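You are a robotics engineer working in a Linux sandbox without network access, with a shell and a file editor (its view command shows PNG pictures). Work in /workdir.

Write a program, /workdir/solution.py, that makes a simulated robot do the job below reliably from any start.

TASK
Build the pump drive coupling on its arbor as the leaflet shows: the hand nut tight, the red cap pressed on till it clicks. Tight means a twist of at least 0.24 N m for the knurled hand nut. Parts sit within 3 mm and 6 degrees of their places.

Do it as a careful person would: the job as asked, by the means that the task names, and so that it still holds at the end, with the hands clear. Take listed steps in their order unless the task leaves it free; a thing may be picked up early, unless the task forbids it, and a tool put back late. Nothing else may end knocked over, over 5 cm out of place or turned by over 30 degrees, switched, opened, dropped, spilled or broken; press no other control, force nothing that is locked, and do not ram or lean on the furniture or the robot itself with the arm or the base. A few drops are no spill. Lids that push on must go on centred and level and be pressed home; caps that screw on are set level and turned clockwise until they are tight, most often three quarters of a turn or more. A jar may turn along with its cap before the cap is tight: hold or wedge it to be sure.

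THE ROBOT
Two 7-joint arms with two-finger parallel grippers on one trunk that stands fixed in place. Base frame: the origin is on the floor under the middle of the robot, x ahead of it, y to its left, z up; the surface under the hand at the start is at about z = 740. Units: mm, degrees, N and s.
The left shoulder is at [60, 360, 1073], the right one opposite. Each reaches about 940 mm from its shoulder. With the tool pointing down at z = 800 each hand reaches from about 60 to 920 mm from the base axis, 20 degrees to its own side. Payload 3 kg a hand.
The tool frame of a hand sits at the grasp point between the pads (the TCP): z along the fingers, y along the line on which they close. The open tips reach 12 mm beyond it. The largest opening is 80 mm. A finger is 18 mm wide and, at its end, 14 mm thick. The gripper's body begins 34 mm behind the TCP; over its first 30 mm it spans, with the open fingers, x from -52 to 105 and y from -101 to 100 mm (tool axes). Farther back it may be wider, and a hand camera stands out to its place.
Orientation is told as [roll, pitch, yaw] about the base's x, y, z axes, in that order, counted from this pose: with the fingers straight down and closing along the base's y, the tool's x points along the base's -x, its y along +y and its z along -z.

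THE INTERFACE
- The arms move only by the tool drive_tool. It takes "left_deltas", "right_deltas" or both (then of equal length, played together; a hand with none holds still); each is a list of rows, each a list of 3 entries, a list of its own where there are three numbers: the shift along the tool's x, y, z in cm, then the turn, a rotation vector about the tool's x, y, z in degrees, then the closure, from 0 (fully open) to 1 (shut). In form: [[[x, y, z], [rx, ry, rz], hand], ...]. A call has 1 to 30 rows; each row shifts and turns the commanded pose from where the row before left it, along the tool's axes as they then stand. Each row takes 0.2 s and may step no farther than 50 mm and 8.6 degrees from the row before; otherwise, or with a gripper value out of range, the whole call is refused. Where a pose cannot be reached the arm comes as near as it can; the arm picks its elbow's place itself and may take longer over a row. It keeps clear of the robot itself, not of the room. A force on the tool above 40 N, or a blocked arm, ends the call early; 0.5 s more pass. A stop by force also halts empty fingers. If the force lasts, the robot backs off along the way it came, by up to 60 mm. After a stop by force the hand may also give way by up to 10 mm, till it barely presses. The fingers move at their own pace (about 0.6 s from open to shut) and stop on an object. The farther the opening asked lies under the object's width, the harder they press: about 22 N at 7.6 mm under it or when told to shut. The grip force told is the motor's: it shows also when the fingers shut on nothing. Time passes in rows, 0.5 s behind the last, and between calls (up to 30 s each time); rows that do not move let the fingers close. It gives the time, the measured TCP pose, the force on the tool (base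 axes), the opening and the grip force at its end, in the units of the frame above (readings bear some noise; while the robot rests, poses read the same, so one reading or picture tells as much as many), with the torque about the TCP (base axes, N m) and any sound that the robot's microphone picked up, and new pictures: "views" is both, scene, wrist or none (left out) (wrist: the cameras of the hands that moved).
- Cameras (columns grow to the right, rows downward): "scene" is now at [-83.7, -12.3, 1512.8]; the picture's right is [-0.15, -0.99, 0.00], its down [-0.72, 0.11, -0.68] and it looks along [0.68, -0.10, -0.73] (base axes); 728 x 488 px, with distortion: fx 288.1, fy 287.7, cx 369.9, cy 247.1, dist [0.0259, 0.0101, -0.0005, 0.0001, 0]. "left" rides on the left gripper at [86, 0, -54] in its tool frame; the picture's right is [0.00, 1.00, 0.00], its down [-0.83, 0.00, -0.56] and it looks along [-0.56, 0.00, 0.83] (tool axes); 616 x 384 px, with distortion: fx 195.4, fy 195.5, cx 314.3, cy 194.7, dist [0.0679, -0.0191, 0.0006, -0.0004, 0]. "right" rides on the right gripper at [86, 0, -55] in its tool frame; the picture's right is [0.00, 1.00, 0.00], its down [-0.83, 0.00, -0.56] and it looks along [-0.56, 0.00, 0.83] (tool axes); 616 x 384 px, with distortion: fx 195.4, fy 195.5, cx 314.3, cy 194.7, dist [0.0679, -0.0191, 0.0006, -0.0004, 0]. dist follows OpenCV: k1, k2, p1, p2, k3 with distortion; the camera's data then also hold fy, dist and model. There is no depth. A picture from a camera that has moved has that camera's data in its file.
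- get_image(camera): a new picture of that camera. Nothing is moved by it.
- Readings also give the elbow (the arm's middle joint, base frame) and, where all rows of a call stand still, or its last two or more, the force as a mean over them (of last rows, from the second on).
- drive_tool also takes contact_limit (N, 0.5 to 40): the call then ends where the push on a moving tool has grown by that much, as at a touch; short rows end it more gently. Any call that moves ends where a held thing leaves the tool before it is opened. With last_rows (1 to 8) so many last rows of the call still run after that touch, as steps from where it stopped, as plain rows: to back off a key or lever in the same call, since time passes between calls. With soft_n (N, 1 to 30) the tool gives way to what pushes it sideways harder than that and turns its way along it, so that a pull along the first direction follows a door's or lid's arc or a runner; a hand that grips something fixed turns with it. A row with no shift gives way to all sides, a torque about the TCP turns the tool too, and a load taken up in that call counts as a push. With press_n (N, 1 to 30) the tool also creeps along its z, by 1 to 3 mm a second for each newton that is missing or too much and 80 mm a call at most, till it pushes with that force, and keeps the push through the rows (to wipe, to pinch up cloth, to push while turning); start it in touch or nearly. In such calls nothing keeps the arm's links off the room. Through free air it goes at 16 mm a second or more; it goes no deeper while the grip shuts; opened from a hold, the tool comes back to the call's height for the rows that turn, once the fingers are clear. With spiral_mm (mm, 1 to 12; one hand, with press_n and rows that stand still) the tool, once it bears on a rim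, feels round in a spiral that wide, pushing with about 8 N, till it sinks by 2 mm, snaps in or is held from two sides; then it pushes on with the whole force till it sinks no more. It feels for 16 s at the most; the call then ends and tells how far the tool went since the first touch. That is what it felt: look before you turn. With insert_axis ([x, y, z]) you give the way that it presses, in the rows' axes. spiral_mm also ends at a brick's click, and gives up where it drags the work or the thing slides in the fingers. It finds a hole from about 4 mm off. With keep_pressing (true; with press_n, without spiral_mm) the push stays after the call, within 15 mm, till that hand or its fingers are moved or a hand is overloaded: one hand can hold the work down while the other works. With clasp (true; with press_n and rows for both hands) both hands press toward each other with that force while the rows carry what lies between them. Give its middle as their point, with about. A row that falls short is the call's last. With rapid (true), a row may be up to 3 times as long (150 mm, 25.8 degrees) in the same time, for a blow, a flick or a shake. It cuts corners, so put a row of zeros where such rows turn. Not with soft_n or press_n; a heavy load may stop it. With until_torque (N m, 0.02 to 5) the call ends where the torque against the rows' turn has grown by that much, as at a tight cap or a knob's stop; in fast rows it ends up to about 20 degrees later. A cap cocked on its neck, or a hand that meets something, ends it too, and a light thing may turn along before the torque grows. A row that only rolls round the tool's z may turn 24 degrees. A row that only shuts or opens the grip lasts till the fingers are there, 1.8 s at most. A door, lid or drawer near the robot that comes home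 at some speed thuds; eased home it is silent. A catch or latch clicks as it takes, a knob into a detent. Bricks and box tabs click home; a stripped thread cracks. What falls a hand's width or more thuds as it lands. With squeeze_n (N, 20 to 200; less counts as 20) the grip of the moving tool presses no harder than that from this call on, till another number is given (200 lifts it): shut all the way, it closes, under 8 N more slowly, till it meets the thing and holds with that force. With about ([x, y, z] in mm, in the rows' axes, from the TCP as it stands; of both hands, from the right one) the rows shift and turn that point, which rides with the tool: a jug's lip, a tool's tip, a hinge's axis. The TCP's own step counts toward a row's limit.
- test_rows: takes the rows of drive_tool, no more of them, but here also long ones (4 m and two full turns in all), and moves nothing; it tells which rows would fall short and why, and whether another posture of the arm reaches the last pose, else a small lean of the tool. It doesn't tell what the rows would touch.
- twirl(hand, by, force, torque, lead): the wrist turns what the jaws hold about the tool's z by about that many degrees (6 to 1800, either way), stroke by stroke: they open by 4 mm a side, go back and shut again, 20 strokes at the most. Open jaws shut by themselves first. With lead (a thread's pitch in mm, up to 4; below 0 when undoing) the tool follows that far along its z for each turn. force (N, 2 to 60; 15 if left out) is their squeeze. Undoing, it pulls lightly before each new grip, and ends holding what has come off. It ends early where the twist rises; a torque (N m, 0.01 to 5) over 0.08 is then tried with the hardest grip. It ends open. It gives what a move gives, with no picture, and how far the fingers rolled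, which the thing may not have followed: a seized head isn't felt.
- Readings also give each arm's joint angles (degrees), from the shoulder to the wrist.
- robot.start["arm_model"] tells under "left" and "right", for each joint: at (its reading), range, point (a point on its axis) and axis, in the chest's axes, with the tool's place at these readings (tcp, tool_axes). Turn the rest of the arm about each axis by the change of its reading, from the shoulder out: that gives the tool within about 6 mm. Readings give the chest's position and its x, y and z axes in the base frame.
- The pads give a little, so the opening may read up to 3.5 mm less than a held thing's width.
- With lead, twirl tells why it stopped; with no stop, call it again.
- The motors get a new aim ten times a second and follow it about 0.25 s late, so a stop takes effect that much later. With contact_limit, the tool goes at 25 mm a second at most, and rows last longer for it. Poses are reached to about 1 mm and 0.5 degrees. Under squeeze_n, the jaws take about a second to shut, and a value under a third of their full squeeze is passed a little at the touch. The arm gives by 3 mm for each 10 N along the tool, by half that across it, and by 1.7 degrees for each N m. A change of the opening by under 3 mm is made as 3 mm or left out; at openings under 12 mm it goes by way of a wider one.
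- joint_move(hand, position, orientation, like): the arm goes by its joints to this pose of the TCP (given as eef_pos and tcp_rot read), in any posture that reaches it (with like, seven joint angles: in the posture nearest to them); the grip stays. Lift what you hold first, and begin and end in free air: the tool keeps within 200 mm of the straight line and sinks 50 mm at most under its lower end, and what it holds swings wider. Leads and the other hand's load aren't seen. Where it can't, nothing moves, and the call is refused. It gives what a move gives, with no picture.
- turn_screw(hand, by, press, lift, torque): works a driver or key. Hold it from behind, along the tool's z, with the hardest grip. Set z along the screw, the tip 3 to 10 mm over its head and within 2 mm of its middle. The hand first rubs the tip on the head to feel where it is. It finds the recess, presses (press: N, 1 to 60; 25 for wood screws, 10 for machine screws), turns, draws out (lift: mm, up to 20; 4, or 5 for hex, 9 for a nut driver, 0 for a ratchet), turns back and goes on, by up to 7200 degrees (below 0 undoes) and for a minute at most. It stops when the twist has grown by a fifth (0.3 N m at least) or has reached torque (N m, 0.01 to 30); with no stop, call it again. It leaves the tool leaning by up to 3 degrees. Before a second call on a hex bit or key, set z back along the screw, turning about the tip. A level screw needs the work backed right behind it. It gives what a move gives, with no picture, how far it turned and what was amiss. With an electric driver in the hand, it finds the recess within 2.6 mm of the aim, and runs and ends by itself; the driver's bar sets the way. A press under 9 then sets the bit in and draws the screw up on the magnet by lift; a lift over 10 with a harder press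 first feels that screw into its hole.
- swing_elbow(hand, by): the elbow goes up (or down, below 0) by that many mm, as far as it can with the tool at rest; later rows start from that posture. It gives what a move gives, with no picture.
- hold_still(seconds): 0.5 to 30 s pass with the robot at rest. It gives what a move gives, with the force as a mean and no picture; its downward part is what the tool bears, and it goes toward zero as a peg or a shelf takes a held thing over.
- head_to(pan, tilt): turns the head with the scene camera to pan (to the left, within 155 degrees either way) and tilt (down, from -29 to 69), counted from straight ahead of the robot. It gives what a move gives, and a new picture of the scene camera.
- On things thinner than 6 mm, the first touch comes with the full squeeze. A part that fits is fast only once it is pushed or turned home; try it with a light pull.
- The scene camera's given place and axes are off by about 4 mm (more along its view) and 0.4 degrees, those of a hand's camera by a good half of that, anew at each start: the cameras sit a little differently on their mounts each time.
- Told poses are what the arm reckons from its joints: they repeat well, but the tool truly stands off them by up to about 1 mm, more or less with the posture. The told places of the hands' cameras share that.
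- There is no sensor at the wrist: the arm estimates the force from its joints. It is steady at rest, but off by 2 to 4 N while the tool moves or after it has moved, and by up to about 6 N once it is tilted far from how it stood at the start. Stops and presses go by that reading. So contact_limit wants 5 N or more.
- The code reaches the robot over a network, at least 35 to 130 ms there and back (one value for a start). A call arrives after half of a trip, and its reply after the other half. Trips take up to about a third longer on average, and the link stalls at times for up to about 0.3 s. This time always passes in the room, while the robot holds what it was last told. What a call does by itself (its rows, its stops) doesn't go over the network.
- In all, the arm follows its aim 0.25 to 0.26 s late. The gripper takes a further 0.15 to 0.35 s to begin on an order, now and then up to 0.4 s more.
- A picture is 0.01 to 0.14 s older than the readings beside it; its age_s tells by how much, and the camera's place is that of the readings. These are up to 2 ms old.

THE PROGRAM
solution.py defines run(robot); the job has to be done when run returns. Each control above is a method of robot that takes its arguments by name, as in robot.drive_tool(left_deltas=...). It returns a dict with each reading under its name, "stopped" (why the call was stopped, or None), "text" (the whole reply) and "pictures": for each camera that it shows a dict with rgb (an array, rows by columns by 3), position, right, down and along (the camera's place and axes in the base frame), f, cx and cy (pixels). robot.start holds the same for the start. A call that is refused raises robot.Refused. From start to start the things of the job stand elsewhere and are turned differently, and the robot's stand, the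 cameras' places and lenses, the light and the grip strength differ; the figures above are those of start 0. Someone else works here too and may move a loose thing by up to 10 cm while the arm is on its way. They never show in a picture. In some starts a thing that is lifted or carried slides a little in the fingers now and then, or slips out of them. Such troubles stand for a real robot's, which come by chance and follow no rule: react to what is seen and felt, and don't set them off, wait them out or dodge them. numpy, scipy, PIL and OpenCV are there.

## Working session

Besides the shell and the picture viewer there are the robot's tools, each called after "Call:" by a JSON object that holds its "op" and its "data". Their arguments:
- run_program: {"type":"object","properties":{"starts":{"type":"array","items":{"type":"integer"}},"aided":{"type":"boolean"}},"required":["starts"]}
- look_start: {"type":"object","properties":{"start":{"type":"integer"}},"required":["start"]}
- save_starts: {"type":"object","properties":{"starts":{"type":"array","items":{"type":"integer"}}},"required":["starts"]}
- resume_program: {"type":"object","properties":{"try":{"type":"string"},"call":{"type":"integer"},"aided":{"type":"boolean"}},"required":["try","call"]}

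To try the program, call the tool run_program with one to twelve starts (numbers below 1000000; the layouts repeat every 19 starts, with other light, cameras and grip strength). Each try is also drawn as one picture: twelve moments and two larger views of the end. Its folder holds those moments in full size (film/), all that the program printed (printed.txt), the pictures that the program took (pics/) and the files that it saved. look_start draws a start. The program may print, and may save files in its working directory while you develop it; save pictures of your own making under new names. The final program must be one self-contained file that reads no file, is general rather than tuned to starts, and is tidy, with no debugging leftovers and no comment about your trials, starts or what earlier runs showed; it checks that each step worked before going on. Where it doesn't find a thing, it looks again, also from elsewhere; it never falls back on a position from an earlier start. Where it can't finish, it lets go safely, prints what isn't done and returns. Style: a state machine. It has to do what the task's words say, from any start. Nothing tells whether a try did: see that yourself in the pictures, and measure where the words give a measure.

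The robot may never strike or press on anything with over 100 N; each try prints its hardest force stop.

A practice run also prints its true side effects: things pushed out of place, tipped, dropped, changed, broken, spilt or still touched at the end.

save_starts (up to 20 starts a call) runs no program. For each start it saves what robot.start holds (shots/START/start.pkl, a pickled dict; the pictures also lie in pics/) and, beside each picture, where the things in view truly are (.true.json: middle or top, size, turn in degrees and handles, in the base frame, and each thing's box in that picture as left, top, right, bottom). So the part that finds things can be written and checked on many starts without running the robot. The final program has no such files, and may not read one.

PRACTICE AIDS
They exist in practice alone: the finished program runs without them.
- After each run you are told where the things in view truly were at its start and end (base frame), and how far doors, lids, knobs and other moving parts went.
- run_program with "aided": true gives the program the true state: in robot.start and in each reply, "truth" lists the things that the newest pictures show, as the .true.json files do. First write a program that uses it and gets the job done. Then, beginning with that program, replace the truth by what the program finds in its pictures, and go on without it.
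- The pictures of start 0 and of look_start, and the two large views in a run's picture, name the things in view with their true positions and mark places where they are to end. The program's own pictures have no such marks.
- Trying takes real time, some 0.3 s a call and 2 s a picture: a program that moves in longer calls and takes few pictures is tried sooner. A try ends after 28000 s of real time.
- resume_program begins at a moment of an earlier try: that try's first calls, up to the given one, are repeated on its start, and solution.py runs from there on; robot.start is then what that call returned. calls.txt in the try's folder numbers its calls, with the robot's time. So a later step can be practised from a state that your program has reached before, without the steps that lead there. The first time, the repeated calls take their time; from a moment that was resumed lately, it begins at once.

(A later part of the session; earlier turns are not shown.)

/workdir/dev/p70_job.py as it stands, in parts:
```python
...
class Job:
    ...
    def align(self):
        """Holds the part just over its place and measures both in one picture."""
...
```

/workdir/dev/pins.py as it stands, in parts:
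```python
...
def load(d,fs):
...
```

Call:
{"op": "run_program", "data": {"starts": [5,7,8,9,11,13,14,15,17,18], "aided": true}}

```text
start 5: the program ran to its end; ended at 949 s after 422 calls; force stops 0; side effects: none; picture: runs/027_start5/film.png
truly, at the start (base frame, mm): drive pin middle [678.0, 366.0, 762.0], turned -130.0 degrees; coupling bush middle [741.0, -247.0, 757.0], turned -156.0 degrees; drive pin middle [740.0, 118.0, 762.0], turned 80.0 degrees; coupling bush middle [783.0, -197.0, 757.0], turned -94.0 degrees; drive pin middle [745.0, -123.0, 762.0], turned 57.0 degrees; coupling bush middle [633.0, -435.0, 757.0], turned 70.0 degrees; drive pin middle [745.0, -41.0, 762.0], turned 15.0 degrees; coupling bush middle [737.0, -411.0, 757.0], turned -102.0 degrees; square-bore drive hub middle [577.0, 214.0, 753.0], turned 35.0 degrees; spacer collar middle [524.0, -41.0, 745.0], turned 164.0 degrees; pump-side hub middle [616.0, -213.0, 756.0], turned 163.0 degrees; thrust washer middle [582.0, -361.0, 754.0], turned -92.0 degrees; knurled hand nut middle [461.0, -113.0, 748.0], turned 132.0 degrees; thread guard cap middle [759.0, 56.0, 747.0], turned -173.0 degrees; pin rack middle [725.0, 240.0, 750.0], turned -90.0 degrees; washer stand middle [582.0, -361.0, 746.0], turned -92.0 degrees
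truly, at the end (base frame, mm): drive pin middle [661.0, 11.0, 788.0], turned -58.0 degrees; coupling bush middle [661.0, 11.0, 793.0], turned -112.0 degrees; drive pin middle [609.0, -41.0, 788.0], turned 91.0 degrees; coupling bush middle [609.0, 12.0, 793.0], turned -108.0 degrees; coupling bush middle [661.0, -41.0, 793.0], turned -1.0 degrees; drive pin middle [609.0, 11.0, 788.0], turned 15.0 degrees; coupling bush middle [609.0, -41.0, 793.0], turned 0.0 degrees; square-bore drive hub middle [635.0, -15.0, 777.0], turned 0.0 degrees; pump-side hub middle [635.0, -15.0, 816.0], turned 179.0 degrees; thrust washer middle [635.0, -14.0, 834.0], turned -17.0 degrees; knurled hand nut middle [635.0, -15.0, 844.0], turned 53.0 degrees; thread guard cap middle [635.0, -15.0, 863.0], turned 121.0 degrees
The coupling is built.

start 7: the program ran to its end; ended at 1124 s after 492 calls; force stops 0; side effects: none; picture: runs/027_start7/film.png
truly, at the start (base frame, mm): drive pin middle [393.0, 161.0, 762.0], turned -109.0 degrees; coupling bush middle [789.0, 30.0, 757.0], turned -129.0 degrees; drive pin middle [589.0, 428.0, 762.0], turned 77.0 degrees; coupling bush middle [667.0, -320.0, 757.0], turned 83.0 degrees; drive pin middle [726.0, 101.0, 762.0], turned 99.0 degrees; coupling bush middle [681.0, -18.0, 757.0], turned -78.0 degrees; drive pin middle [776.0, 74.0, 762.0], turned -6.0 degrees; coupling bush middle [634.0, -107.0, 757.0], turned 52.0 degrees; square-bore drive hub middle [570.0, 298.0, 753.0], turned 83.0 degrees; spacer collar middle [459.0, 131.0, 745.0], turned 80.0 degrees; pump-side hub middle [525.0, -106.0, 756.0], turned -117.0 degrees; thrust washer middle [516.0, -246.0, 754.0], turned -100.0 degrees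; knurled hand nut middle [641.0, -212.0, 748.0], turned -54.0 degrees; thread guard cap middle [773.0, 271.0, 747.0], turned -136.0 degrees; washer stand middle [516.0, -246.0, 746.0], turned -100.0 degrees; pin rack middle [725.0, 340.0, 750.0], turned -90.0 degrees
truly, at the end (base frame, mm): drive pin middle [610.0, 112.0, 788.0], turned 42.0 degrees; coupling bush middle [662.0, 110.0, 793.0], turned 65.0 degrees; coupling bush middle [610.0, 113.0, 793.0], turned 131.0 degrees; drive pin middle [662.0, 110.0, 788.0], turned -41.0 degrees; coupling bush middle [660.0, 58.0, 793.0], turned -36.0 degrees; drive pin middle [608.0, 60.0, 788.0], turned 55.0 degrees; coupling bush middle [608.0, 60.0, 793.0], turned -137.0 degrees; square-bore drive hub middle [635.0, 85.0, 777.0], turned -1.0 degrees; pump-side hub middle [635.0, 85.0, 816.0], turned -4.0 degrees; thrust washer middle [635.0, 86.0, 834.0], turned -26.0 degrees; knurled hand nut middle [635.0, 85.0, 844.0], turned -97.0 degrees; thread guard cap middle [635.0, 85.0, 863.0], turned 166.0 degrees
The coupling is built.

start 8: the program ran to its end; ended at 798 s after 359 calls; force stops 0; side effects: none; picture: runs/027_start8/film.png
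truly, at the start (base frame, mm): drive pin middle [892.0, 210.0, 762.0], turned 112.0 degrees; coupling bush middle [781.0, -26.0, 757.0], turned -125.0 degrees; drive pin middle [674.0, 110.0, 762.0], turned -8.0 degrees; coupling bush middle [725.0, -18.0, 757.0], turned 39.0 degrees; drive pin middle [516.0, 276.0, 762.0], turned -106.0 degrees; coupling bush middle [494.0, -100.0, 757.0], turned 15.0 degrees; drive pin middle [628.0, 92.0, 762.0], turned -161.0 degrees; coupling bush middle [688.0, -462.0, 757.0], turned 98.0 degrees; square-bore drive hub middle [488.0, 144.0, 753.0], turned 108.0 degrees; spacer collar middle [539.0, -23.0, 745.0], turned 11.0 degrees; pump-side hub middle [694.0, -284.0, 756.0], turned 29.0 degrees; thrust washer middle [487.0, -377.0, 754.0], turned -53.0 degrees; knurled hand nut middle [512.0, -218.0, 748.0], turned -158.0 degrees; thread guard cap middle [592.0, 87.0, 747.0], turned 140.0 degrees; washer stand middle [487.0, -377.0, 746.0], turned -53.0 degrees; pin rack middle [725.0, 190.0, 750.0], turned -90.0 degrees
truly, at the end (base frame, mm): drive pin middle [609.0, -38.0, 788.0], turned 101.0 degrees; coupling bush middle [610.0, -38.0, 793.0], turned -138.0 degrees; coupling bush middle [609.0, -90.0, 793.0], turned 79.0 degrees; drive pin middle [609.0, -91.0, 788.0], turned -168.0 degrees; coupling bush middle [661.0, -91.0, 793.0], turned -64.0 degrees; drive pin middle [661.0, -39.0, 788.0], turned 101.0 degrees; coupling bush middle [661.0, -39.0, 793.0], turned 119.0 degrees; square-bore drive hub middle [635.0, -65.0, 777.0], turned -1.0 degrees; pump-side hub middle [635.0, -65.0, 816.0], turned -2.0 degrees; thrust washer middle [636.0, -64.0, 834.0], turned 11.0 degrees; knurled hand nut middle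 [635.0, -65.0, 844.0], turned 135.0 degrees; thread guard cap middle [635.0, -65.0, 863.0], turned 132.0 degrees
The coupling is built.

start 9: the program ran to its end; ended at 876 s after 395 calls; force stops 0; side effects: none; picture: runs/027_start9/film.png
truly, at the start (base frame, mm): drive pin middle [635.0, 257.0, 762.0], turned -137.0 degrees; coupling bush middle [770.0, -59.0, 757.0], turned -99.0 degrees; drive pin middle [645.0, 210.0, 762.0], turned -146.0 degrees; coupling bush middle [647.0, -369.0, 757.0], turned 47.0 degrees; drive pin middle [773.0, 110.0, 762.0], turned 70.0 degrees; coupling bush middle [857.0, -341.0, 757.0], turned 39.0 degrees; drive pin middle [730.0, 118.0, 762.0], turned 138.0 degrees; coupling bush middle [574.0, -292.0, 757.0], turned -18.0 degrees; square-bore drive hub middle [549.0, 430.0, 753.0], turned 69.0 degrees; spacer collar middle [488.0, 125.0, 745.0], turned -130.0 degrees; pump-side hub middle [465.0, -83.0, 756.0], turned -135.0 degrees; thrust washer middle [675.0, -261.0, 754.0], turned -116.0 degrees; knurled hand nut middle [824.0, -173.0, 748.0], turned -64.0 degrees; thread guard cap middle [807.0, 381.0, 747.0], turned 99.0 degrees; washer stand middle [675.0, -261.0, 746.0], turned -116.0 degrees
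truly, at the end (base frame, mm): drive pin middle [660.0, 112.0, 788.0], turned -48.0 degrees; coupling bush middle [661.0, 112.0, 793.0], turned 100.0 degrees; coupling bush middle [608.0, 111.0, 793.0], turned 143.0 degrees; drive pin middle [608.0, 111.0, 788.0], turned -1.0 degrees; coupling bush middle [609.0, 58.0, 793.0], turned 98.0 degrees; drive pin middle [609.0, 58.0, 788.0], turned 128.0 degrees; coupling bush middle [662.0, 59.0, 793.0], turned -127.0 degrees; square-bore drive hub middle [635.0, 85.0, 777.0], turned 1.0 degrees; pump-side hub middle [635.0, 85.0, 816.0], turned -90.0 degrees; thrust washer middle [635.0, 86.0, 834.0], turned 7.0 degrees; knurled hand nut middle [635.0, 85.0, 844.0], turned -105.0 degrees; thread guard cap middle [635.0, 85.0, 863.0], turned 64.0 degrees
The coupling is built.

start 11: the program ran to its end; ended at 1043 s after 458 calls; force stops 0; side effects: none; picture: runs/027_start11/film.png
truly, at the start (base frame, mm): drive pin middle [704.0, -29.0, 762.0], turned 41.0 degrees; coupling bush middle [769.0, -357.0, 757.0], turned 140.0 degrees; drive pin middle [470.0, 168.0, 762.0], turned 115.0 degrees; coupling bush middle [488.0, -398.0, 757.0], turned -65.0 degrees; drive pin middle [479.0, 120.0, 762.0], turned 13.0 degrees; coupling bush middle [548.0, -100.0, 757.0], turned -122.0 degrees; drive pin middle [743.0, -39.0, 762.0], turned -3.0 degrees; coupling bush middle [634.0, -130.0, 757.0], turned -106.0 degrees; square-bore drive hub middle [612.0, 173.0, 753.0], turned -67.0 degrees; spacer collar middle [536.0, 298.0, 745.0], turned -18.0 degrees; pump-side hub middle [701.0, -240.0, 756.0], turned 91.0 degrees; thrust washer middle [600.0, -324.0, 754.0], turned -89.0 degrees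; knurled hand nut middle [706.0, -382.0, 748.0], turned 7.0 degrees; thread guard cap middle [447.0, -50.0, 747.0], turned -125.0 degrees; washer stand middle [600.0, -324.0, 746.0], turned -89.0 degrees
truly, at the end (base frame, mm): drive pin middle [609.0, -41.0, 788.0], turned 113.0 degrees; coupling bush middle [609.0, -41.0, 793.0], turned -171.0 degrees; coupling bush middle [661.0, -41.0, 793.0], turned -136.0 degrees; drive pin middle [661.0, 11.0, 788.0], turned 113.0 degrees; coupling bush middle [661.0, 11.0, 793.0], turned -72.0 degrees; drive pin middle [609.0, 11.0, 788.0], turned -21.0 degrees; coupling bush middle [609.0, 11.0, 793.0], turned -88.0 degrees; square-bore drive hub middle [635.0, -15.0, 777.0], turned 180.0 degrees; pump-side hub middle [635.0, -15.0, 816.0], turned 90.0 degrees; thrust washer middle [635.0, -15.0, 834.0], turned -45.0 degrees; knurled hand nut middle [635.0, -15.0, 844.0], turned -11.0 degrees; thread guard cap middle [635.0, -15.0, 863.0], turned -129.0 degrees
The coupling is built.

start 13: the program ran to its end; ended at 781 s after 352 calls; force stops 0; side effects: none; picture: runs/027_start13/film.png
truly, at the start (base frame, mm): drive pin middle [604.0, 165.0, 762.0], turned -94.0 degrees; coupling bush middle [652.0, -508.0, 757.0], turned 112.0 degrees; drive pin middle [724.0, 254.0, 762.0], turned -11.0 degrees; coupling bush middle [836.0, -330.0, 757.0], turned -161.0 degrees; drive pin middle [703.0, 51.0, 762.0], turned 105.0 degrees; coupling bush middle [663.0, -424.0, 757.0], turned 119.0 degrees; drive pin middle [944.0, 265.0, 762.0], turned 176.0 degrees; coupling bush middle [856.0, -451.0, 757.0], turned -130.0 degrees; square-bore drive hub middle [521.0, 38.0, 753.0],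 turned 163.0 degrees; spacer collar middle [686.0, 386.0, 745.0], turned 132.0 degrees; pump-side hub middle [740.0, -214.0, 756.0], turned -129.0 degrees; thrust washer middle [498.0, -351.0, 754.0], turned -74.0 degrees; knurled hand nut middle [798.0, -49.0, 748.0], turned 24.0 degrees; thread guard cap middle [847.0, 76.0, 747.0], turned 50.0 degrees; pin rack middle [775.0, 190.0, 750.0], turned -90.0 degrees; washer stand middle [498.0, -351.0, 746.0], turned -74.0 degrees
truly, at the end (base frame, mm): drive pin middle [711.0, -90.0, 788.0], turned 24.0 degrees; coupling bush middle [711.0, -38.0, 793.0], turned 157.0 degrees; drive pin middle [659.0, -91.0, 788.0], turned -162.0 degrees; coupling bush middle [659.0, -38.0, 793.0], turned -176.0 degrees; drive pin middle [711.0, -38.0, 788.0], turned -116.0 degrees; coupling bush middle [712.0, -91.0, 793.0], turned 19.0 degrees; drive pin middle [659.0, -38.0, 788.0], turned 170.0 degrees; coupling bush middle [659.0, -91.0, 793.0], turned -70.0 degrees; square-bore drive hub middle [685.0, -65.0, 777.0], turned -180.0 degrees; pump-side hub middle [685.0, -65.0, 816.0], turned -90.0 degrees; knurled hand nut middle [685.0, -65.0, 844.0], turned -144.0 degrees; thread guard cap middle [685.0, -65.0, 863.0], turned 81.0 degrees
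The coupling is built.

start 14: the program ran to its end; ended at 937 s after 412 calls; force stops 0; side effects: none; picture: runs/027_start14/film.png
truly, at the start (base frame, mm): drive pin middle [598.0, 249.0, 762.0], turned 0.0 degrees; coupling bush middle [604.0, -311.0, 757.0], turned -33.0 degrees; drive pin middle [557.0, 193.0, 762.0], turned 49.0 degrees; coupling bush middle [749.0, -92.0, 757.0], turned 58.0 degrees; drive pin middle [764.0, 24.0, 762.0], turned -1.0 degrees; coupling bush middle [703.0, -422.0, 757.0], turned 88.0 degrees; drive pin middle [500.0, 372.0, 762.0], turned 55.0 degrees; coupling bush middle [681.0, -231.0, 757.0], turned -159.0 degrees; square-bore drive hub middle [824.0, 344.0, 753.0], turned -101.0 degrees; spacer collar middle [449.0, 206.0, 745.0], turned -87.0 degrees; pump-side hub middle [778.0, -309.0, 756.0], turned -5.0 degrees; thrust washer middle [597.0, -176.0, 754.0], turned -98.0 degrees; knurled hand nut middle [524.0, 22.0, 748.0], turned -84.0 degrees; thread guard cap middle [777.0, 78.0, 747.0], turned 91.0 degrees; washer stand middle [597.0, -176.0, 746.0], turned -98.0 degrees; pin rack middle [725.0, 290.0, 750.0], turned -90.0 degrees
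truly, at the end (base frame, mm): drive pin middle [609.0, 9.0, 788.0], turned -60.0 degrees; coupling bush middle [609.0, 9.0, 793.0], turned 87.0 degrees; coupling bush middle [609.0, 61.0, 793.0], turned 45.0 degrees; drive pin middle [609.0, 61.0, 788.0], turned -51.0 degrees; coupling bush middle [661.0, 8.0, 793.0], turned 18.0 degrees; drive pin middle [662.0, 60.0, 788.0], turned 125.0 degrees; coupling bush middle [662.0, 60.0, 793.0], turned -159.0 degrees; square-bore drive hub middle [635.0, 35.0, 777.0], turned -90.0 degrees; pump-side hub middle [635.0, 35.0, 816.0], turned -1.0 degrees; thrust washer middle [635.0, 35.0, 834.0], turned -14.0 degrees; knurled hand nut middle [635.0, 35.0, 844.0], turned 145.0 degrees; thread guard cap middle [635.0, 35.0, 863.0], turned 36.0 degrees
The coupling is built.

start 15: the program ran to its end; ended at 1070 s after 492 calls; force stops 0; side effects: none; picture: runs/027_start15/film.png
truly, at the start (base frame, mm): drive pin middle [792.0, 210.0, 762.0], turned 116.0 degrees; coupling bush middle [947.0, -373.0, 757.0], turned 55.0 degrees; drive pin middle [599.0, 58.0, 762.0], turned 175.0 degrees; coupling bush middle [772.0, -88.0, 757.0], turned -95.0 degrees; drive pin middle [658.0, 37.0, 762.0], turned 34.0 degrees; coupling bush middle [782.0, -398.0, 757.0], turned 39.0 degrees; drive pin middle [621.0, 210.0, 762.0], turned 173.0 degrees; coupling bush middle [633.0, -304.0, 757.0], turned -100.0 degrees; square-bore drive hub middle [430.0, 45.0, 753.0], turned -76.0 degrees; spacer collar middle [427.0, 156.0, 745.0], turned -160.0 degrees; pump-side hub middle [487.0, -281.0, 756.0], turned -149.0 degrees; thrust washer middle [578.0, -457.0, 754.0], turned -85.0 degrees; knurled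 hand nut middle [760.0, -160.0, 748.0], turned -105.0 degrees; thread guard cap middle [783.0, 140.0, 747.0], turned -88.0 degrees; washer stand middle [578.0, -457.0, 746.0], turned -85.0 degrees; inlet dust cap middle [565.0, 460.0, 748.0], turned -90.0 degrees
truly, at the end (base frame, mm): drive pin middle [609.0, -88.0, 788.0], turned 76.0 degrees; coupling bush middle [609.0, -141.0, 793.0], turned 45.0 degrees; drive pin middle [661.0, -88.0, 788.0], turned 96.0 degrees; coupling bush middle [609.0, -88.0, 793.0], turned -140.0 degrees; drive pin middle [661.0, -141.0, 788.0], turned -175.0 degrees; coupling bush middle [661.0, -141.0, 793.0], turned -142.0 degrees; coupling bush middle [661.0, -88.0, 793.0], turned -121.0 degrees; square-bore drive hub middle [635.0, -114.0, 777.0], turned -90.0 degrees; pump-side hub middle [635.0, -115.0, 816.0], turned -90.0 degrees; thrust washer middle [635.0, -115.0, 834.0], turned -59.0 degrees; knurled hand nut middle [635.0, -115.0, 844.0], turned -107.0 degrees; thread guard cap middle [635.0, -115.0, 863.0], turned -67.0 degrees
The coupling is built.

start 17: the program ran to its end; ended at 802 s after 353 calls; force stops 0; side effects: none; picture: runs/027_start17/film.png
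truly, at the start (base frame, mm): drive pin middle [638.0, 253.0, 762.0], turned 82.0 degrees; coupling bush middle [685.0, -204.0, 757.0], turned -152.0 degrees; drive pin middle [720.0, -44.0, 762.0], turned 178.0 degrees; coupling bush middle [777.0, -193.0, 757.0], turned -64.0 degrees; drive pin middle [763.0, 58.0, 762.0], turned 113.0 degrees; coupling bush middle [456.0, 131.0, 757.0], turned 170.0 degrees; drive pin middle [752.0, 125.0, 762.0], turned 115.0 degrees; coupling bush middle [764.0, -353.0, 757.0], turned 166.0 degrees; square-bore drive hub middle [377.0, 244.0, 753.0], turned 165.0 degrees; spacer collar middle [798.0, 336.0, 745.0], turned -65.0 degrees; pump-side hub middle [617.0, -72.0, 756.0], turned 11.0 degrees; thrust washer middle [536.0, -204.0, 754.0], turned -123.0 degrees; knurled hand nut middle [834.0, -306.0, 748.0], turned -22.0 degrees; thread guard cap middle [767.0, 181.0, 747.0], turned -9.0 degrees; washer stand middle [536.0, -204.0, 746.0], turned -123.0 degrees; pin rack middle [725.0, 340.0, 750.0], turned -90.0 degrees
truly, at the end (base frame, mm): coupling bush middle [661.0, 111.0, 793.0], turned 66.0 degrees; drive pin middle [609.0, 111.0, 788.0], turned 171.0 degrees; coupling bush middle [609.0, 59.0, 793.0], turned -3.0 degrees; drive pin middle [609.0, 59.0, 788.0], turned 141.0 degrees; coupling bush middle [661.0, 59.0, 793.0], turned 179.0 degrees; drive pin middle [662.0, 111.0, 788.0], turned -87.0 degrees; coupling bush middle [609.0, 111.0, 793.0], turned -124.0 degrees; square-bore drive hub middle [635.0, 85.0, 777.0], turned 89.0 degrees; pump-side hub middle [635.0, 85.0, 816.0], turned 0.0 degrees; thrust washer middle [635.0, 85.0, 834.0], turned -169.0 degrees; knurled hand nut middle [635.0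, 85.0, 844.0], turned -76.0 degrees; thread guard cap middle [635.0, 85.0, 863.0], turned -74.0 degrees
The coupling is built.

start 18: the program ran to its end; ended at 1387 s after 619 calls; force stops 0; side effects: none; picture: runs/027_start18/film.png
truly, at the start (base frame, mm): drive pin middle [770.0, 66.0, 762.0], turned 137.0 degrees; coupling bush middle [696.0, -172.0, 757.0], turned 147.0 degrees; drive pin middle [506.0, 301.0, 762.0], turned -44.0 degrees; coupling bush middle [760.0, -360.0, 757.0], turned -108.0 degrees; drive pin middle [728.0, 237.0, 762.0], turned 58.0 degrees; coupling bush middle [762.0, 26.0, 757.0], turned -179.0 degrees; drive pin middle [632.0, -104.0, 762.0], turned -107.0 degrees; coupling bush middle [886.0, -396.0, 757.0], turned 5.0 degrees; square-bore drive hub middle [889.0, 323.0, 753.0], turned 85.0 degrees; spacer collar middle [660.0, 318.0, 745.0], turned 88.0 degrees; pump-side hub middle [420.0, -174.0, 756.0], turned -118.0 degrees; thrust washer middle [668.0, -283.0, 754.0], turned -121.0 degrees; knurled hand nut middle [539.0, -206.0, 748.0], turned -96.0 degrees; thread guard cap middle [717.0, 326.0, 747.0], turned -114.0 degrees; pin rack middle [775.0, 240.0, 750.0], turned -90.0 degrees; washer stand middle [668.0, -283.0, 746.0], turned -121.0 degrees
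truly, at the end (base frame, mm): drive pin middle [658.0, -40.0, 788.0], turned 160.0 degrees; coupling bush middle [711.0, -42.0, 793.0], turned 7.0 degrees; drive pin middle [659.0, 12.0, 788.0], turned -85.0 degrees; coupling bush middle [712.0, 11.0, 793.0], turned -49.0 degrees; drive pin middle [712.0, 11.0, 788.0], turned 118.0 degrees; coupling bush middle [659.0, -40.0, 793.0], turned -154.0 degrees; coupling bush middle [659.0, 12.0, 793.0], turned -46.0 degrees; square-bore drive hub middle [685.0, -15.0, 777.0], turned 89.0 degrees; pump-side hub middle [685.0, -15.0, 816.0], turned -92.0 degrees; thrust washer middle [685.0, -14.0, 834.0], turned 14.0 degrees; knurled hand nut middle [685.0, -15.0, 844.0], turned -120.0 degrees; thread guard cap middle [685.0, -15.0, 863.0], turned -147.0 degrees
The coupling is built.
```

```bash
cd /workdir; for s in 5 7 8 9 11 13 14 15 17 18; do python3 dev/tl.py 027_start$s 1500 | tr '\n' ' '; echo; echo; done
```

```text
027_start5  #drive hub FIND_ARBOR g(l y-90 t45 c13) p(t45) sp>-0.2 insp  #collar g(r y20 t0 c14) sp>31.7 insp  #pin g(r y140 t15 c10) insp  #pin g(l y-40 t15 c10) insp  #pin g(r y150 t15 c10) insp  #pin g(l y-130 t15 c10) insp  #bush g(r y40 t15 c10) drop RECOVER LOST SURVEY s(0.7 e1 t90) T(bush [770, -153, 752] 90) g(r y40 t15 c10) insp  #bush g(r y30 t15 c14) insp  #bush g(r y150 t30 c12) p(t30) insp  #bush STUDY st(l90 0.89 e[-0.8 -2.1 -0.3] t90) g(r y45 t-15 c72) STAGE set down [402.58 32.95 771.06] 48.92 64.3 STUDY st(l0 0.96 e[0.4 0. -0.5] t180) g(l y-90 t30 c10) p(t30) insp  #pump hub g(r y100 t45 c11) p(t45) insp  #washer g(r y0 t0 c10) insp  #nut g(r y80 t0 c1) insp insp nut True [-0.09 -0.36 95.32] 0.71 err [-1.3 -0.9 -0.6] tilt   #cap g(l y-10 t0 c8) insp  #None 

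027_start7  #drive hub FIND_ARBOR g(l y-20 t45 c12) p(t45) insp  #collar g(l y-70 t0 c13) insp  #pin g(l y-40 t15 c8) insp  #pin g(l y-80 t15 c9) close(0.48 e[0.4, -0.4, -0.5]) drop RECOVER LOST SURVEY s(0.85 e4 t0) s(0.7 e0 t90) T(pin [555, 161, 746] 90) g(l y-190 t15 c12) close(0.54 e[0.2, -1.1, -0.5]) insp  #pin g(l y-210 t15 c16) insp  #pin STUDY st(l90 0.56 e[-0.3 -1.1 -0.6] t90) g(l y-140 t45 c19) p(t-45) sp>1.0 insp  #bush g(l y-160 t15 c10) drop RECOVER LOST SURVEY s(0.87 e4 t0) s(0.65 e2 t90) T(pin [609, 112, 788] 180) T(bush [556, -221, 752] 90) g(r y50 t15 c13) close(0.0 e[17.7, -69.5, -0.5]) MISS SURVEY s(0.43 e3 t90) g(l y-100 t15 c14) insp  #bush g(l y-150 t30 c14) p(t30) insp  #bush g(r y100 t15 c11) insp  #bush STUDY st(l90 0.83 e[2.1 1.1 -0.3] t90) g(r y61 t45 c16) p(t-45) insp  #pump hub g(r y30 t45 c12) p(t45) sp>1.4 insp  #washer g(r y0 t0 c11) insp  #nut g(r y60 t0 c2) insp insp nut True [-0.38 -0.88 95.51] 0.76 err [1.2 1.7 -0.5] tilt 0  #cap g(l y0 t0 c4) sp>1.3 insp  #None 

027_start8  #drive hub FIND_ARBOR g(l y-30 t45 c14) p(t45) insp  #collar g(r y10 t0 c14) insp  #pin g(r y160 t15 c10) insp  #pin g(r y180 t15 c14) close(0.42 e[-3.5, 0.5, -0.5]) ih([-5.75 0.32 -0.39] -0.01 0.79 24 err [-1.2 1. -0.7] tilt 0) insp  #pin g(l y-60 t15 c9) insp  #pin g(l y-200 t45 c22) p(t45) ih([-3.45 0.02 -3.94] -0.05 0.68 27 err [0.6 -2.1 -3.6] tilt 0) insp  #bush g(r y40 t15 c10) insp  #bush g(r y50 t15 c10) insp  #bush g(r y150 t30 c14) p(t30) insp  #bush g(l y-190 t15 c18) insp  #pump hub g(r y130 t45 c11) p(t45) insp  #washer g(r y40 t0 c9) insp  #nut g(r y60 t0 c1) insp insp nut True [-0.01 -0.22 95.81] 0.66 err [-1.1 0.9 -0.6] tilt 0  #cap g(l y-70 t0 c4) sp>2.0 insp  #None 

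027_start9  #drive hub FIND_ARBOR g(l y-30 t45 c12) p(t45) drop RECOVER LOST SURVEY STUDY st(l0 0.82 e[0.7 -0.7 -0.2] t0) g(l y-30 t45 c12) p(t45) insp  #collar g(l y-70 t0 c13) insp  #pin g(l y-60 t15 c8) insp  #pin g(l y-60 t15 c9) insp  #pin g(l y-140 t15 c10) insp  #pin g(l y-140 t30 c19) p(t30) insp  #bush g(r y50 t15 c14) insp  #bush g(l y-170 t30 c16) p(t30) insp  #bush g(r y40 t30 c10) p(t30) insp  #bush g(r y150 t30 c15) p(t30) insp  #pump hub g(l y-140 t45 c12) p(t45) insp  #washer g(r y-20 t0 c11) insp  #nut g(r y30 t0 c7) insp insp nut True [-0.04 -0.24 95.66] 0.79 err [-0.5 -1.3 -0.7] tilt   #cap g(l y-40 t0 c6) insp  #None 

027_start11  #drive hub FIND_ARBOR g(l y-110 t45 c13) close(0.09 e[45.7, -26.9, -0.1]) MISS SURVEY g(l y-10 t45 c13) p(t45) insp  #collar g(l y-50 t0 c14) ih([0.07 -0.25 -3.54] 0.36 0.9 115 err [0. 0.5 0.5] tilt 0) insp  #pin g(l y-70 t15 c11) insp  #pin g(l y-70 t15 c12) insp  #pin g(r y170 t15 c11) close(0.47 e[1.8, 0.1, -0.5]) insp  #pin g(l y-190 t0 c22) sp>0.5 insp  #bush g(r y40 t15 c10) insp  #bush g(r y10 t15 c12) close(0.4 e[-3.1, -0.6, -0.5]) ih([7.02 -0.21 -1.16] -0.03 0.69 78 err [2.5 2.2 -1.9] tilt 0) insp  #bush g(r y100 t15 c9) insp  #bush g(r y160 t15 c14) insp  #pump hub g(r y130 t45 c11) p(t45) drop RECOVER LOST SURVEY STUDY st(l0 0.79 e[2.6 1. -0.5] t0) g(r y130 t45 c11) p(t45) insp  #washer g(r y0 t0 c10) drop RECOVER LOST SURVEY STUDY st(l0 0.82 e[2.4 0.9 -0.2] t0) g(r y60 t0 c13) insp  #nut g(r y40 t0 c1) insp insp nut True [-0.15 -0.39 96.44] 0.7 err [2.4 0.4 0.4] tilt 0  #cap g(r y80 t0 c4) insp  #None 

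027_start13  #drive hub FIND_ARBOR g(r y100 t45 c14) p(t45) insp  #collar g(l y-40 t15 c16) insp  #pin g(r y180 t15 c13) insp  #pin g(l y-110 t15 c16) insp  #pin g(l y0 t15 c11) insp  #pin g(l y-200 t45 c26) close(0.6 e[-3.9, 0.2, -0.5]) p(t45) ih([-4.87 0.68 -4.86] -0.01 0.78 43 err [0.1 -0.7 -5.6] tilt 1) insp  #bush g(r y40 t15 c11) insp  #bush g(r y30 t15 c13) insp  #bush g(r y150 t30 c10) p(t30) insp  #bush g(r y150 t30 c16) p(t30) insp  #pump hub g(r y110 t30 c12) p(t30) insp  #washer g(r y20 t0 c9) insp  #nut g(r y220 t15 c20) insp insp nut True [0.03 -0.05 96.] 0.84 err [1.2 2.1 -0.3] tilt 0  #cap g(l y-180 t30 c16) p(t30) insp  #None 

027_start14  #drive hub FIND_ARBOR g(l y-170 t45 c18) p(t45) ih([-0.43 -0.12 -6.32] 0.02 0.86 231 err [-0.4 1. -0.4] tilt 0 yaw 0.8) insp  #collar g(l y-60 t0 c13) insp  #pin g(l y-40 t15 c9) close(0.46 e[-0.7, 0.2, -0.5]) insp  #pin g(l y-60 t15 c10) insp  #pin g(l y-60 t15 c8) insp  #pin g(r y170 t15 c15) close(0.52 e[0.2, 0.5, -0.5]) insp  #bush g(r y50 t15 c11) drop RECOVER LOST SURVEY s(0.6 e1 t90) T(bush [636, -294, 752] 90) g(r y40 t15 c11) insp  #bush g(r y60 t15 c15) insp  #bush g(r y150 t30 c10) SURVEY s(0.43 e2 t90) T(bush [567, -321, 752] 90) g(r y150 t30 c10) p(t30) insp  #bush STUDY st(l90 0.81 e[2.2 -0.6 -0.3] t90) g(r y15 t45 c15) p(t-45) insp  #pump hub g(r y120 t45 c12) p(t45) sp>0.1 insp  #washer g(r y-10 t0 c10) insp  #nut g(l y-30 t0 c3) insp insp(z0.22 s0.47 n76 t[0.0]) nut True [-0.19 0.3 96.22] 0.47 err [-0.5 0.9 0.] tilt 0  #cap g(l y-20 t0 c8) sp>1.1 insp  #None 

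027_start15  #drive hub FIND_ARBOR g(r y100 t45 c13) close(0.06 e[77.6, 12.5, -0.6]) MISS SURVEY g(r y100 t45 c13) p(t45) insp  #collar g(r y100 t0 c15) drop LOST SURVEY g(r y100 t0 c15) insp  #pin g(r y110 t15 c9) insp  #pin g(r y150 t15 c11) insp  #pin g(l y-60 t15 c12) insp  #pin g(l y-170 t15 c14) close(0.54 e[1.1, 0.1, -0.5]) sp>-0.3 insp  #bush g(r y50 t15 c9) insp  #bush g(r y140 t30 c11) p(t30) insp  #bush g(r y180 t30 c14) p(t30) insp  #bush !! TEST right hand : row 4 (row 4: joint 2, 7 at its end (1 is at the shoulder); short by 32 !! TEST right hand : row 4 (row 4: joint 2, 7 at its end (1 is at the shoulder); short by 40 !! TEST right hand : row 4 (row 4: joint 2, 7 at its end (1 is at the shoulder); short by 30 !! TEST right hand : row 4 (row 4: joint 2, 7 at its end (1 is at the shoulder); short by 26 !! TEST right hand : row 4 (row 4: joint 2, 7 at its end (1 is at the shoulder); short by 31 !! TEST right hand : row 4 (row 4: joint 2, 7 at its end (1 is at the shoulder); short by 42 !! TEST right hand : row 4 (row 4: joint 2, 7 at its end (1 is at the shoulder); short by 36 !! TEST right hand : row 4 (row 4: joint 2, 7 at its end (1 is at the shoulder); short by 32 g(r y200 t49 c93) grip short [-0.91 0.3 6.38] [-0.1 -2.5 2.] MISS SURVEY s(0.37 e1 t0) STUDY st(l0 0.48 e[-1.9 -0.9 -0.6] t0) !! TEST right hand : row 8 (row 8: joint 2, 7 at its end (1 is at the shoulder); short by 40 !! TEST right hand : row 8 (row 8: joint 2, 7 at its end (1 is at the shoulder); short by 39 ! 

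027_start17  #drive hub FIND_ARBOR g(l y-30 t45 c12) p(t45) insp  #collar g(l y-20 t0 c15) insp  #pin g(l y-60 t15 c8) insp  #pin g(l y-130 t15 c9) insp  #pin g(r y130 t15 c11) insp  #pin g(l y-150 t15 c14) insp  #bush g(l y-70 t15 c9) insp  #bush g(l y-190 t30 c18) p(t30) insp  #bush g(r y80 t15 c10) insp  #bush g(r y150 t30 c13) p(t30) insp  #pump hub g(l y-140 t45 c12) p(t45) insp  #washer g(r y150 t0 c11) insp  #nut g(r y50 t0 c6) insp insp nut True [0.02 -0.16 95.76] 0.72 err [0.2 -0.5 -0.5] tilt 0  #cap g(l y-10 t0 c4) insp  #None 

027_start18  #drive hub FIND_ARBOR g(l y-140 t45 c18) p(t45) sp>0.0 insp  #collar g(l y-30 t0 c14) insp  #pin g(l y-50 t15 c13) drop RECOVER LOST SURVEY s(0.58 e5 t104) s(0.57 e0 t0) T(pin [733, 85, 751] 104) STUDY st(l0 0.88 e[0.7 1. -0.5] t0) g(l y0 t15 c14) insp  #pin g(r y90 t15 c15) insp  #pin g(l y-140 t15 c15) drop RECOVER LOST SURVEY s(0.62 e5 t104) s(0.61 e3 t90) T(pin [811, 143, 746] 90) STUDY st(l90 0.76 e[-0.7 0.4 -0.6] t104) STUDY st(l90 0.52 e[1. 5. -0.1] t90) g(l y-24 t-15 c68) STAGE set down [403.76 56.68 772.5] -41.42 66.46 STUDY st(l0 0.95 e[0.4 0.8 -0.5] t0) g(l y-90 t15 c9) insp  #pin g(l y-81 t0 c83) STAGE set down [378.47 50.9 752.63] -44.14 -0.08 STUDY st(l90 0.74 e[0.3 -0.1 -2.5] t90) g(l y-44 t45 c15) close(0.51 e[-1.2, -0.7, -2.6]) p(t-45) sp>0.5 insp  #bush g(r y60 t15 c13) close(0.0 e[-54.3, -18.1, -0.5]) MISS SURVEY T(pin [659, 12, 788] 180) g(r y80 t15 c13) drop RECOVER LOST SURVEY s(0.9 e2 t180) T(bush [832, -317, 757] 180) g(r y110 t15 c12) insp  #bush g(r y60 t0 c21) insp  #bush g(r y190 t45 c16) p(t45) insp  #bush g(l y-130 t0 c23) insp  #pump hub g(r y100 t45 c11) p(t45) insp  #washer g(r y-30 t0 c10) insp  #nut g(r y60 t0 c1) drop RECOVER LOST SURVEY T(bush [712, 11, 793] 180) STUDY st(l0 0.85 e[-2.1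 -1.5 -0.1] t0) g(r y60 t0 c1) insp insp nut True [0.07 -0.48 95.08] 0.74 err [-1.8 -0.4 -1.3] tilt 0  #cap g(l y-30 t0 c4) sp>1.0 insp  #None 
```

```bash
cd /workdir; ls runs/027_start18 | grep -v pkl; cat runs/027_start18/printed.txt | head; grep -E "stroke|  nut|press|heard" runs/027_start18/log.txt | cut -c1-200
```

```text
calls.txt
film
film.png
log.txt
pics
printed.txt
solution.py
The coupling is built.
   [82] heard: thud | stopped in row 22 (left hand): the held thing left the tool; the commanded pose is now the measured one
   [324] heard: thud | stopped in row 10 (right hand): the held thing left the tool; the commanded pose is now the measured one
  stroke 220.0 106.39 34.8 [3.2 4.1 1.3] [ 0.35 -0.11  0.07]
  stroke 220.0 105.32 34.2 [1.4 4.3 1.6] [ 0.21 -0.16 -0.07]
  stroke 220.0 104.25 34.2 [3.  2.9 2. ] [ 0.37 -0.2   0.12]
  stroke 220.0 103.18 34.2 [5.5 4.2 0.9] [ 0.07  0.13 -0.21]
  stroke 220.0 102.11 34.2 [3.4 2.1 1.8] [ 0.15 -0.13 -0.1 ]
  stroke 220.0 101.04 34.2 [5.1 2.7 0.5] [ 0.37 -0.07  0.07]
  stroke 220.0 99.97 34.2 [-0.4  1.8  1.5] [ 0.25 -0.34 -0.21]
  stroke 220.0 98.9 34.2 [-0.2  1.5  1. ] [ 0.33 -0.07 -0.02]
  stroke 220.0 97.83 34.2 [0.2 1.9 0.9] [ 0.45 -0.31  0.06]
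  stroke 220.0 96.77 34.2 [1.6 1.7 0.8] [ 0.16 -0.03 -0.23]
  stroke 150.0 95.89 34.2 [ 0.6 -0.6  1.7] [ 0.34 -0.14 -0.04]
  stroke 15.14 95.89 34.2 [-0.5 -2.   0. ] [ 0.25 -0.25 -0.21]
  stroke 16.14 95.89 34.4 [ 0.2 -0.4  2. ] [ 0.15 -0.08  0.05]
  nut True [ 0.07 -0.48 95.08] 0.74 err [-1.8 -0.4 -1.3] tilt 0
   [615] the left tool went since the first touch: [-0.4, 0.9, -10.0] | heard: snap | stopped in row 5 (left hand): it sank and bears again, or is held from two sides; the commanded pose is now the me
STATE press_cap cap 1379.2
```

```bash
cd /workdir; grep -A22 "STATE tighten" runs/027_start18/log.txt | cut -c1-330; grep -B3 -A3 -h "crack" runs/*/log.txt | head; python3 dev/tl.py 027_start15 6000 | tr '\n' ' ' | sed 's/!! TEST[^!#]*short by [0-9]*//g' | cut -c600-; tail -12 runs/027_start18/calls.txt | cut -c1-200
```

```text
STATE tighten nut 1320.6
  stroke 150.0 95.89 34.2 [ 0.6 -0.6  1.7] [ 0.34 -0.14 -0.04]
   [591] stopped in row 3 (right hand): the torque grew by the amount asked; the commanded pose is now the measured one
  stroke 15.14 95.89 34.2 [-0.5 -2.   0. ] [ 0.25 -0.25 -0.21]
   [595] stopped in row 4 (right hand): the torque grew by the amount asked; the commanded pose is now the measured one
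  stroke 16.14 95.89 34.4 [ 0.2 -0.4  2. ] [ 0.15 -0.08  0.05]
   pic 598
  register [ 0.29  1.27 -0.21] 0.86 135
  inspect [ 0.07 -0.48 -0.92] 0.0 0.74 77 err [-1.8 -0.4 -1.3] tilt 0
  nut True [ 0.07 -0.48 95.08] 0.74 err [-1.8 -0.4 -1.3] tilt 0
STATE choose cap 1349.6
  grasp left [717.38 326.38 753.99] -30.0 0 o 38 tip 2 0 0 0 cost 3.99 q3 2.9
STATE approach cap 1100.2
   pic 602
   nb cap [-0.75  0.84 -0.  ] 0.9 30
   nb pin rack [ 0.24  0.47 -0.09] 0.95 186
   pic 604
  close [-0.15  0.22  0.  ] 0.0 0.88 52 err [-0.5  1.4 -0.4] tilt 0
STATE grip cap 1360.7
  width 16.0 held [ 0.63 -0.   13.9 ]
STATE carry cap 1364.8
  put -60 -0.3 0.0 cost 4.13
STATE align cap 1369.3
200 t45 c104) p(t45) insp  #pump hub g(r y30 t45 c10) p(t45) insp  #washer g(r y10 t0 c9) drop RECOVER LOST SURVEY STUDY st(l0 0.79 e[-1.2 -0.7 -0.2] t0) g(r y110 t0 c12) insp  #nut g(r y20 t0 c2) insp insp nut True [-0.19 -0.28 95.96] 0.8 err [-1. -0.6 -0.4] tilt 0  #cap g(l y-170 t15 c10) insp  #None 
608 1364.9 s test_rows
609 1369.3 s drive_tool
610 1371.7 s drive_tool
611 1371.8 s get_image
612 1373.3 s drive_tool
613 1375.5 s drive_tool
614 1376.7 s drive_tool
615 1379.2 s drive_tool
616 1380.6 s drive_tool
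617 1382.3 s drive_tool
618 1382.4 s get_image
619 1387.1 s drive_tool
```

View /workdir/runs/027_start18/film.png

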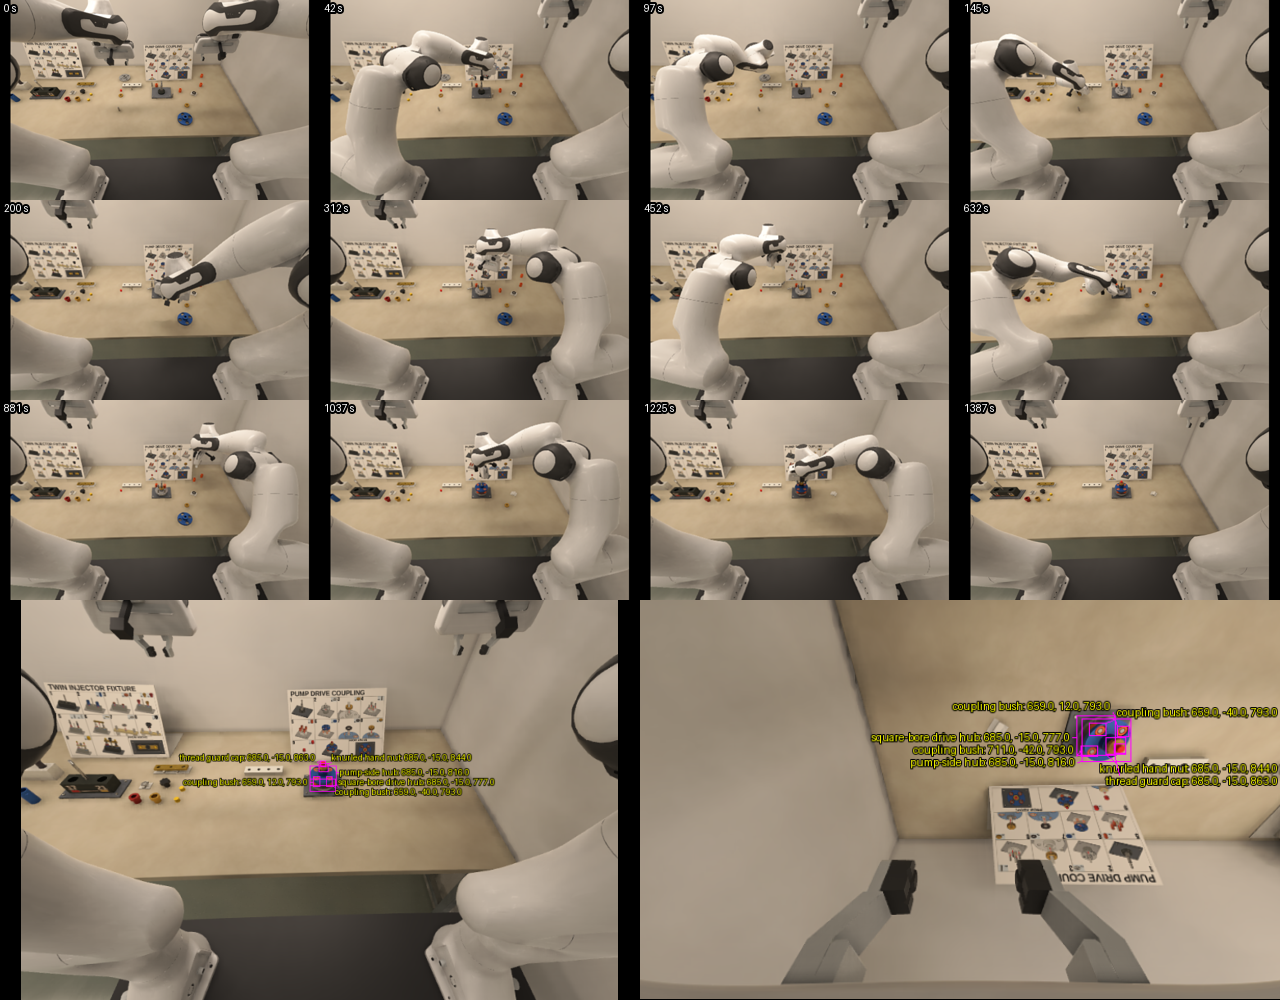

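```bash
cd /workdir; for d in runs/01[789]* runs/02*; do n=$(grep -c "stroke" $d/log.txt 2>/dev/null); [ "$n" -gt 0 ] 2>/dev/null && echo "$d $(grep '  stroke' $d/log.txt | awk '{printf "%d/%s ", $2, $NF}' | tr -d ']' )"; done | cut -c1-220; head -30 dev/x4.py | cut -c1-200
```

```text
runs/018_start10 220/0.28 220/0.09 220/0.09 220/0.17 220/0.15 220/0.13 220/0.14 220/0.21 220/0.09 220/0.46 150/0.65 2/ 14/0.29 
runs/018_start12 220/0.12 220/-0.02 220/0.05 220/0.13 220/0.01 220/0.06 220/-0.03 220/0.05 220/0.01 220/ 150/-0.11 0/0.01 19/-0.01 
runs/018_start16 220/0.18 220/0.11 220/0.17 220/0.13 220/0.14 220/0.05 220/0.24 220/-0.02 220/0.05 220/0.68 150/0.27 2/-0.03 20/-0.06 
runs/018_start17 220/0.01 220/0.08 220/0.16 220/0.11 220/0.08 220/0.07 220/0.08 220/0.02 220/-0.03 220/0.29 150/0.51 8/0.17 9/0.17 
runs/020_start4 220/0.04 220/0.07 220/ 220/-0.02 220/0.06 220/0.11 220/0.12 220/ 220/0.05 220/0.47 150/0.58 10/-0.01 11/-0.03 
runs/020_start5 220/0.13 73/ 220/-0.11 220/-0.05 220/0.02 220/-0.06 220/-0.13 220/-0.07 220/-0.09 220/-0.06 220/-0.13 150/-0.14 60/-0.02 150/-0.07 60/-0.17 150/ 60/-0.05 150/-0.22 60/-0.12 150/-0.09 60/-0.25 150/-0.09 60
runs/027_start11 220/-0.06 220/-0.15 220/-0.19 220/-0.17 220/ 220/-0.02 220/-0.05 220/0.08 220/-0.11 220/0.19 150/0.11 0/-0.09 0/0.15 
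runs/027_start13 220/0.33 220/0.19 220/0.19 220/0.16 220/0.22 220/0.15 220/ 220/0.14 220/0.14 220/0.35 150/0.45 4/0.12 5/0.33 
runs/027_start14 220/0.09 220/-0.01 220/-0.04 220/0.07 220/-0.03 220/0.03 220/-0.05 220/ 220/0.12 220/0.39 150/-0.11 23/0.08 23/ 
runs/027_start15 220/-0.04 220/0.04 220/0.01 220/-0.02 220/ 220/0.12 220/ 220/0.05 220/-0.04 220/0.53 150/ 1/0.11 0/0.06 
runs/027_start17 220/0.06 220/-0.01 220/-0.04 220/ 220/0.07 220/-0.01 220/0.04 220/0.09 220/-0.05 220/0.36 150/0.33 9/ 10/ 
runs/027_start18 220/0.07 220/-0.07 220/0.12 220/-0.21 220/ 220/0.07 220/-0.21 220/-0.02 220/0.06 220/-0.23 150/-0.04 15/-0.21 16/0.05 
runs/027_start5 220/-0.11 220/-0.23 220/0.12 220/-0.08 220/-0.04 220/0.01 220/-0.24 220/-0.04 220/ 220/0.02 150/0.06 25/0.12 0/ 
runs/027_start7 220/0.08 220/ 220/-0.01 220/0.19 220/0.13 220/0.11 220/0.27 220/0.05 220/0.07 220/ 150/ 0/0.24 0/0.26 
runs/027_start8 220/0.02 220/0.07 220/ 220/0.06 220/-0.13 220/-0.01 220/0.04 220/0.11 220/0.04 220/0.74 150/0.28 1/0.15 0/0.15 
runs/027_start9 220/-0.08 220/-0.08 220/0.08 220/0.03 220/-0.01 220/-0.04 220/0.09 220/0.01 220/0.17 220/0.45 150/0.63 7/-0.29 7/-0.18 
def run(robot):
    robot=Spy(robot); arms=[Arm(robot,'left'),Arm(robot,'right')]
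    for a in arms: a.move(Aim([400,330*a.side,1000],0))
    for a in arms:
        robot.tag='sv'
        for x,y in [(470,330),(710,330),(710,90),(470,90)]:
            a.move(Aim([x,y*a.side,950],0),rest=2); a.look()
        a.move(Aim([400,330*a.side,1000],0))
```

```bash
cd /workdir; for s in 5 7 8 9 11 13 14 15 17 18; do python3 - <<E
import pickle,glob
f=sorted(glob.glob('runs/027_start$s/v*align.pkl'))[-2]; d=pickle.load(open(f,'rb')); print($s,d['h'],d['last'][d['h']+'_finger_force'],end=' | ')
E
done
cat > solution.py <<'E'
import numpy as np
def run(robot):
    h='right'
    def d(rows,**o): return robot.drive_tool(**{h+'_deltas':rows},**o)
    def yaw():
        t=[t for t in robot.get_image(camera=h)['truth'] if 'nut' in t['name']]
        return (t[0]['yaw'],t[0]['centre'][2]) if t else None
    def stroke(a,tq=None):
        r0=d([[[0,0,0],[0,0,0],1.0]]); n=int(abs(a)//7.4)+1
        r=d([[[0,0,0],[0,0,a/n],1.0]]*n,**({'until_torque':tq} if tq else {}))
        got=-((r[h+'_tcp_rot'][2]-r0[h+'_tcp_rot'][2]+180)%360-180)
        d([[[0,0,0],[0,0,0],0.39]]); n=int(abs(got)//7.4)+1
        d([[[0,0,0],[0,0,-got/n],0.39]]*n)
        print(a,tq,'stop' if r['stopped'] else '-',round(got),'T',r0[h+'_ft_torque'][2],r[h+'_ft_torque'][2],'ff',r0[h+'_finger_force'],yaw())
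    print(yaw())
    for tq in (0.28,0.35,0.42,0.5,0.6,0.75): stroke(60,tq)
    for tq in (0.15,0.24,0.35): stroke(-60,tq)
    stroke(-60); stroke(-60)
    for tq in (0.06,0.1,0.14,0.18,0.22,0.28): stroke(60,tq); stroke(-60)
E
```

```text
5 right 26.9 | 7 right 44.5 | 8 right 34.6 | 9 right 37.3 | 11 right 31.0 | 13 right 26.0 | 14 left 39.9 | 15 right 41.2 | 17 right 29.1 | 18 right 23.2 | 
```

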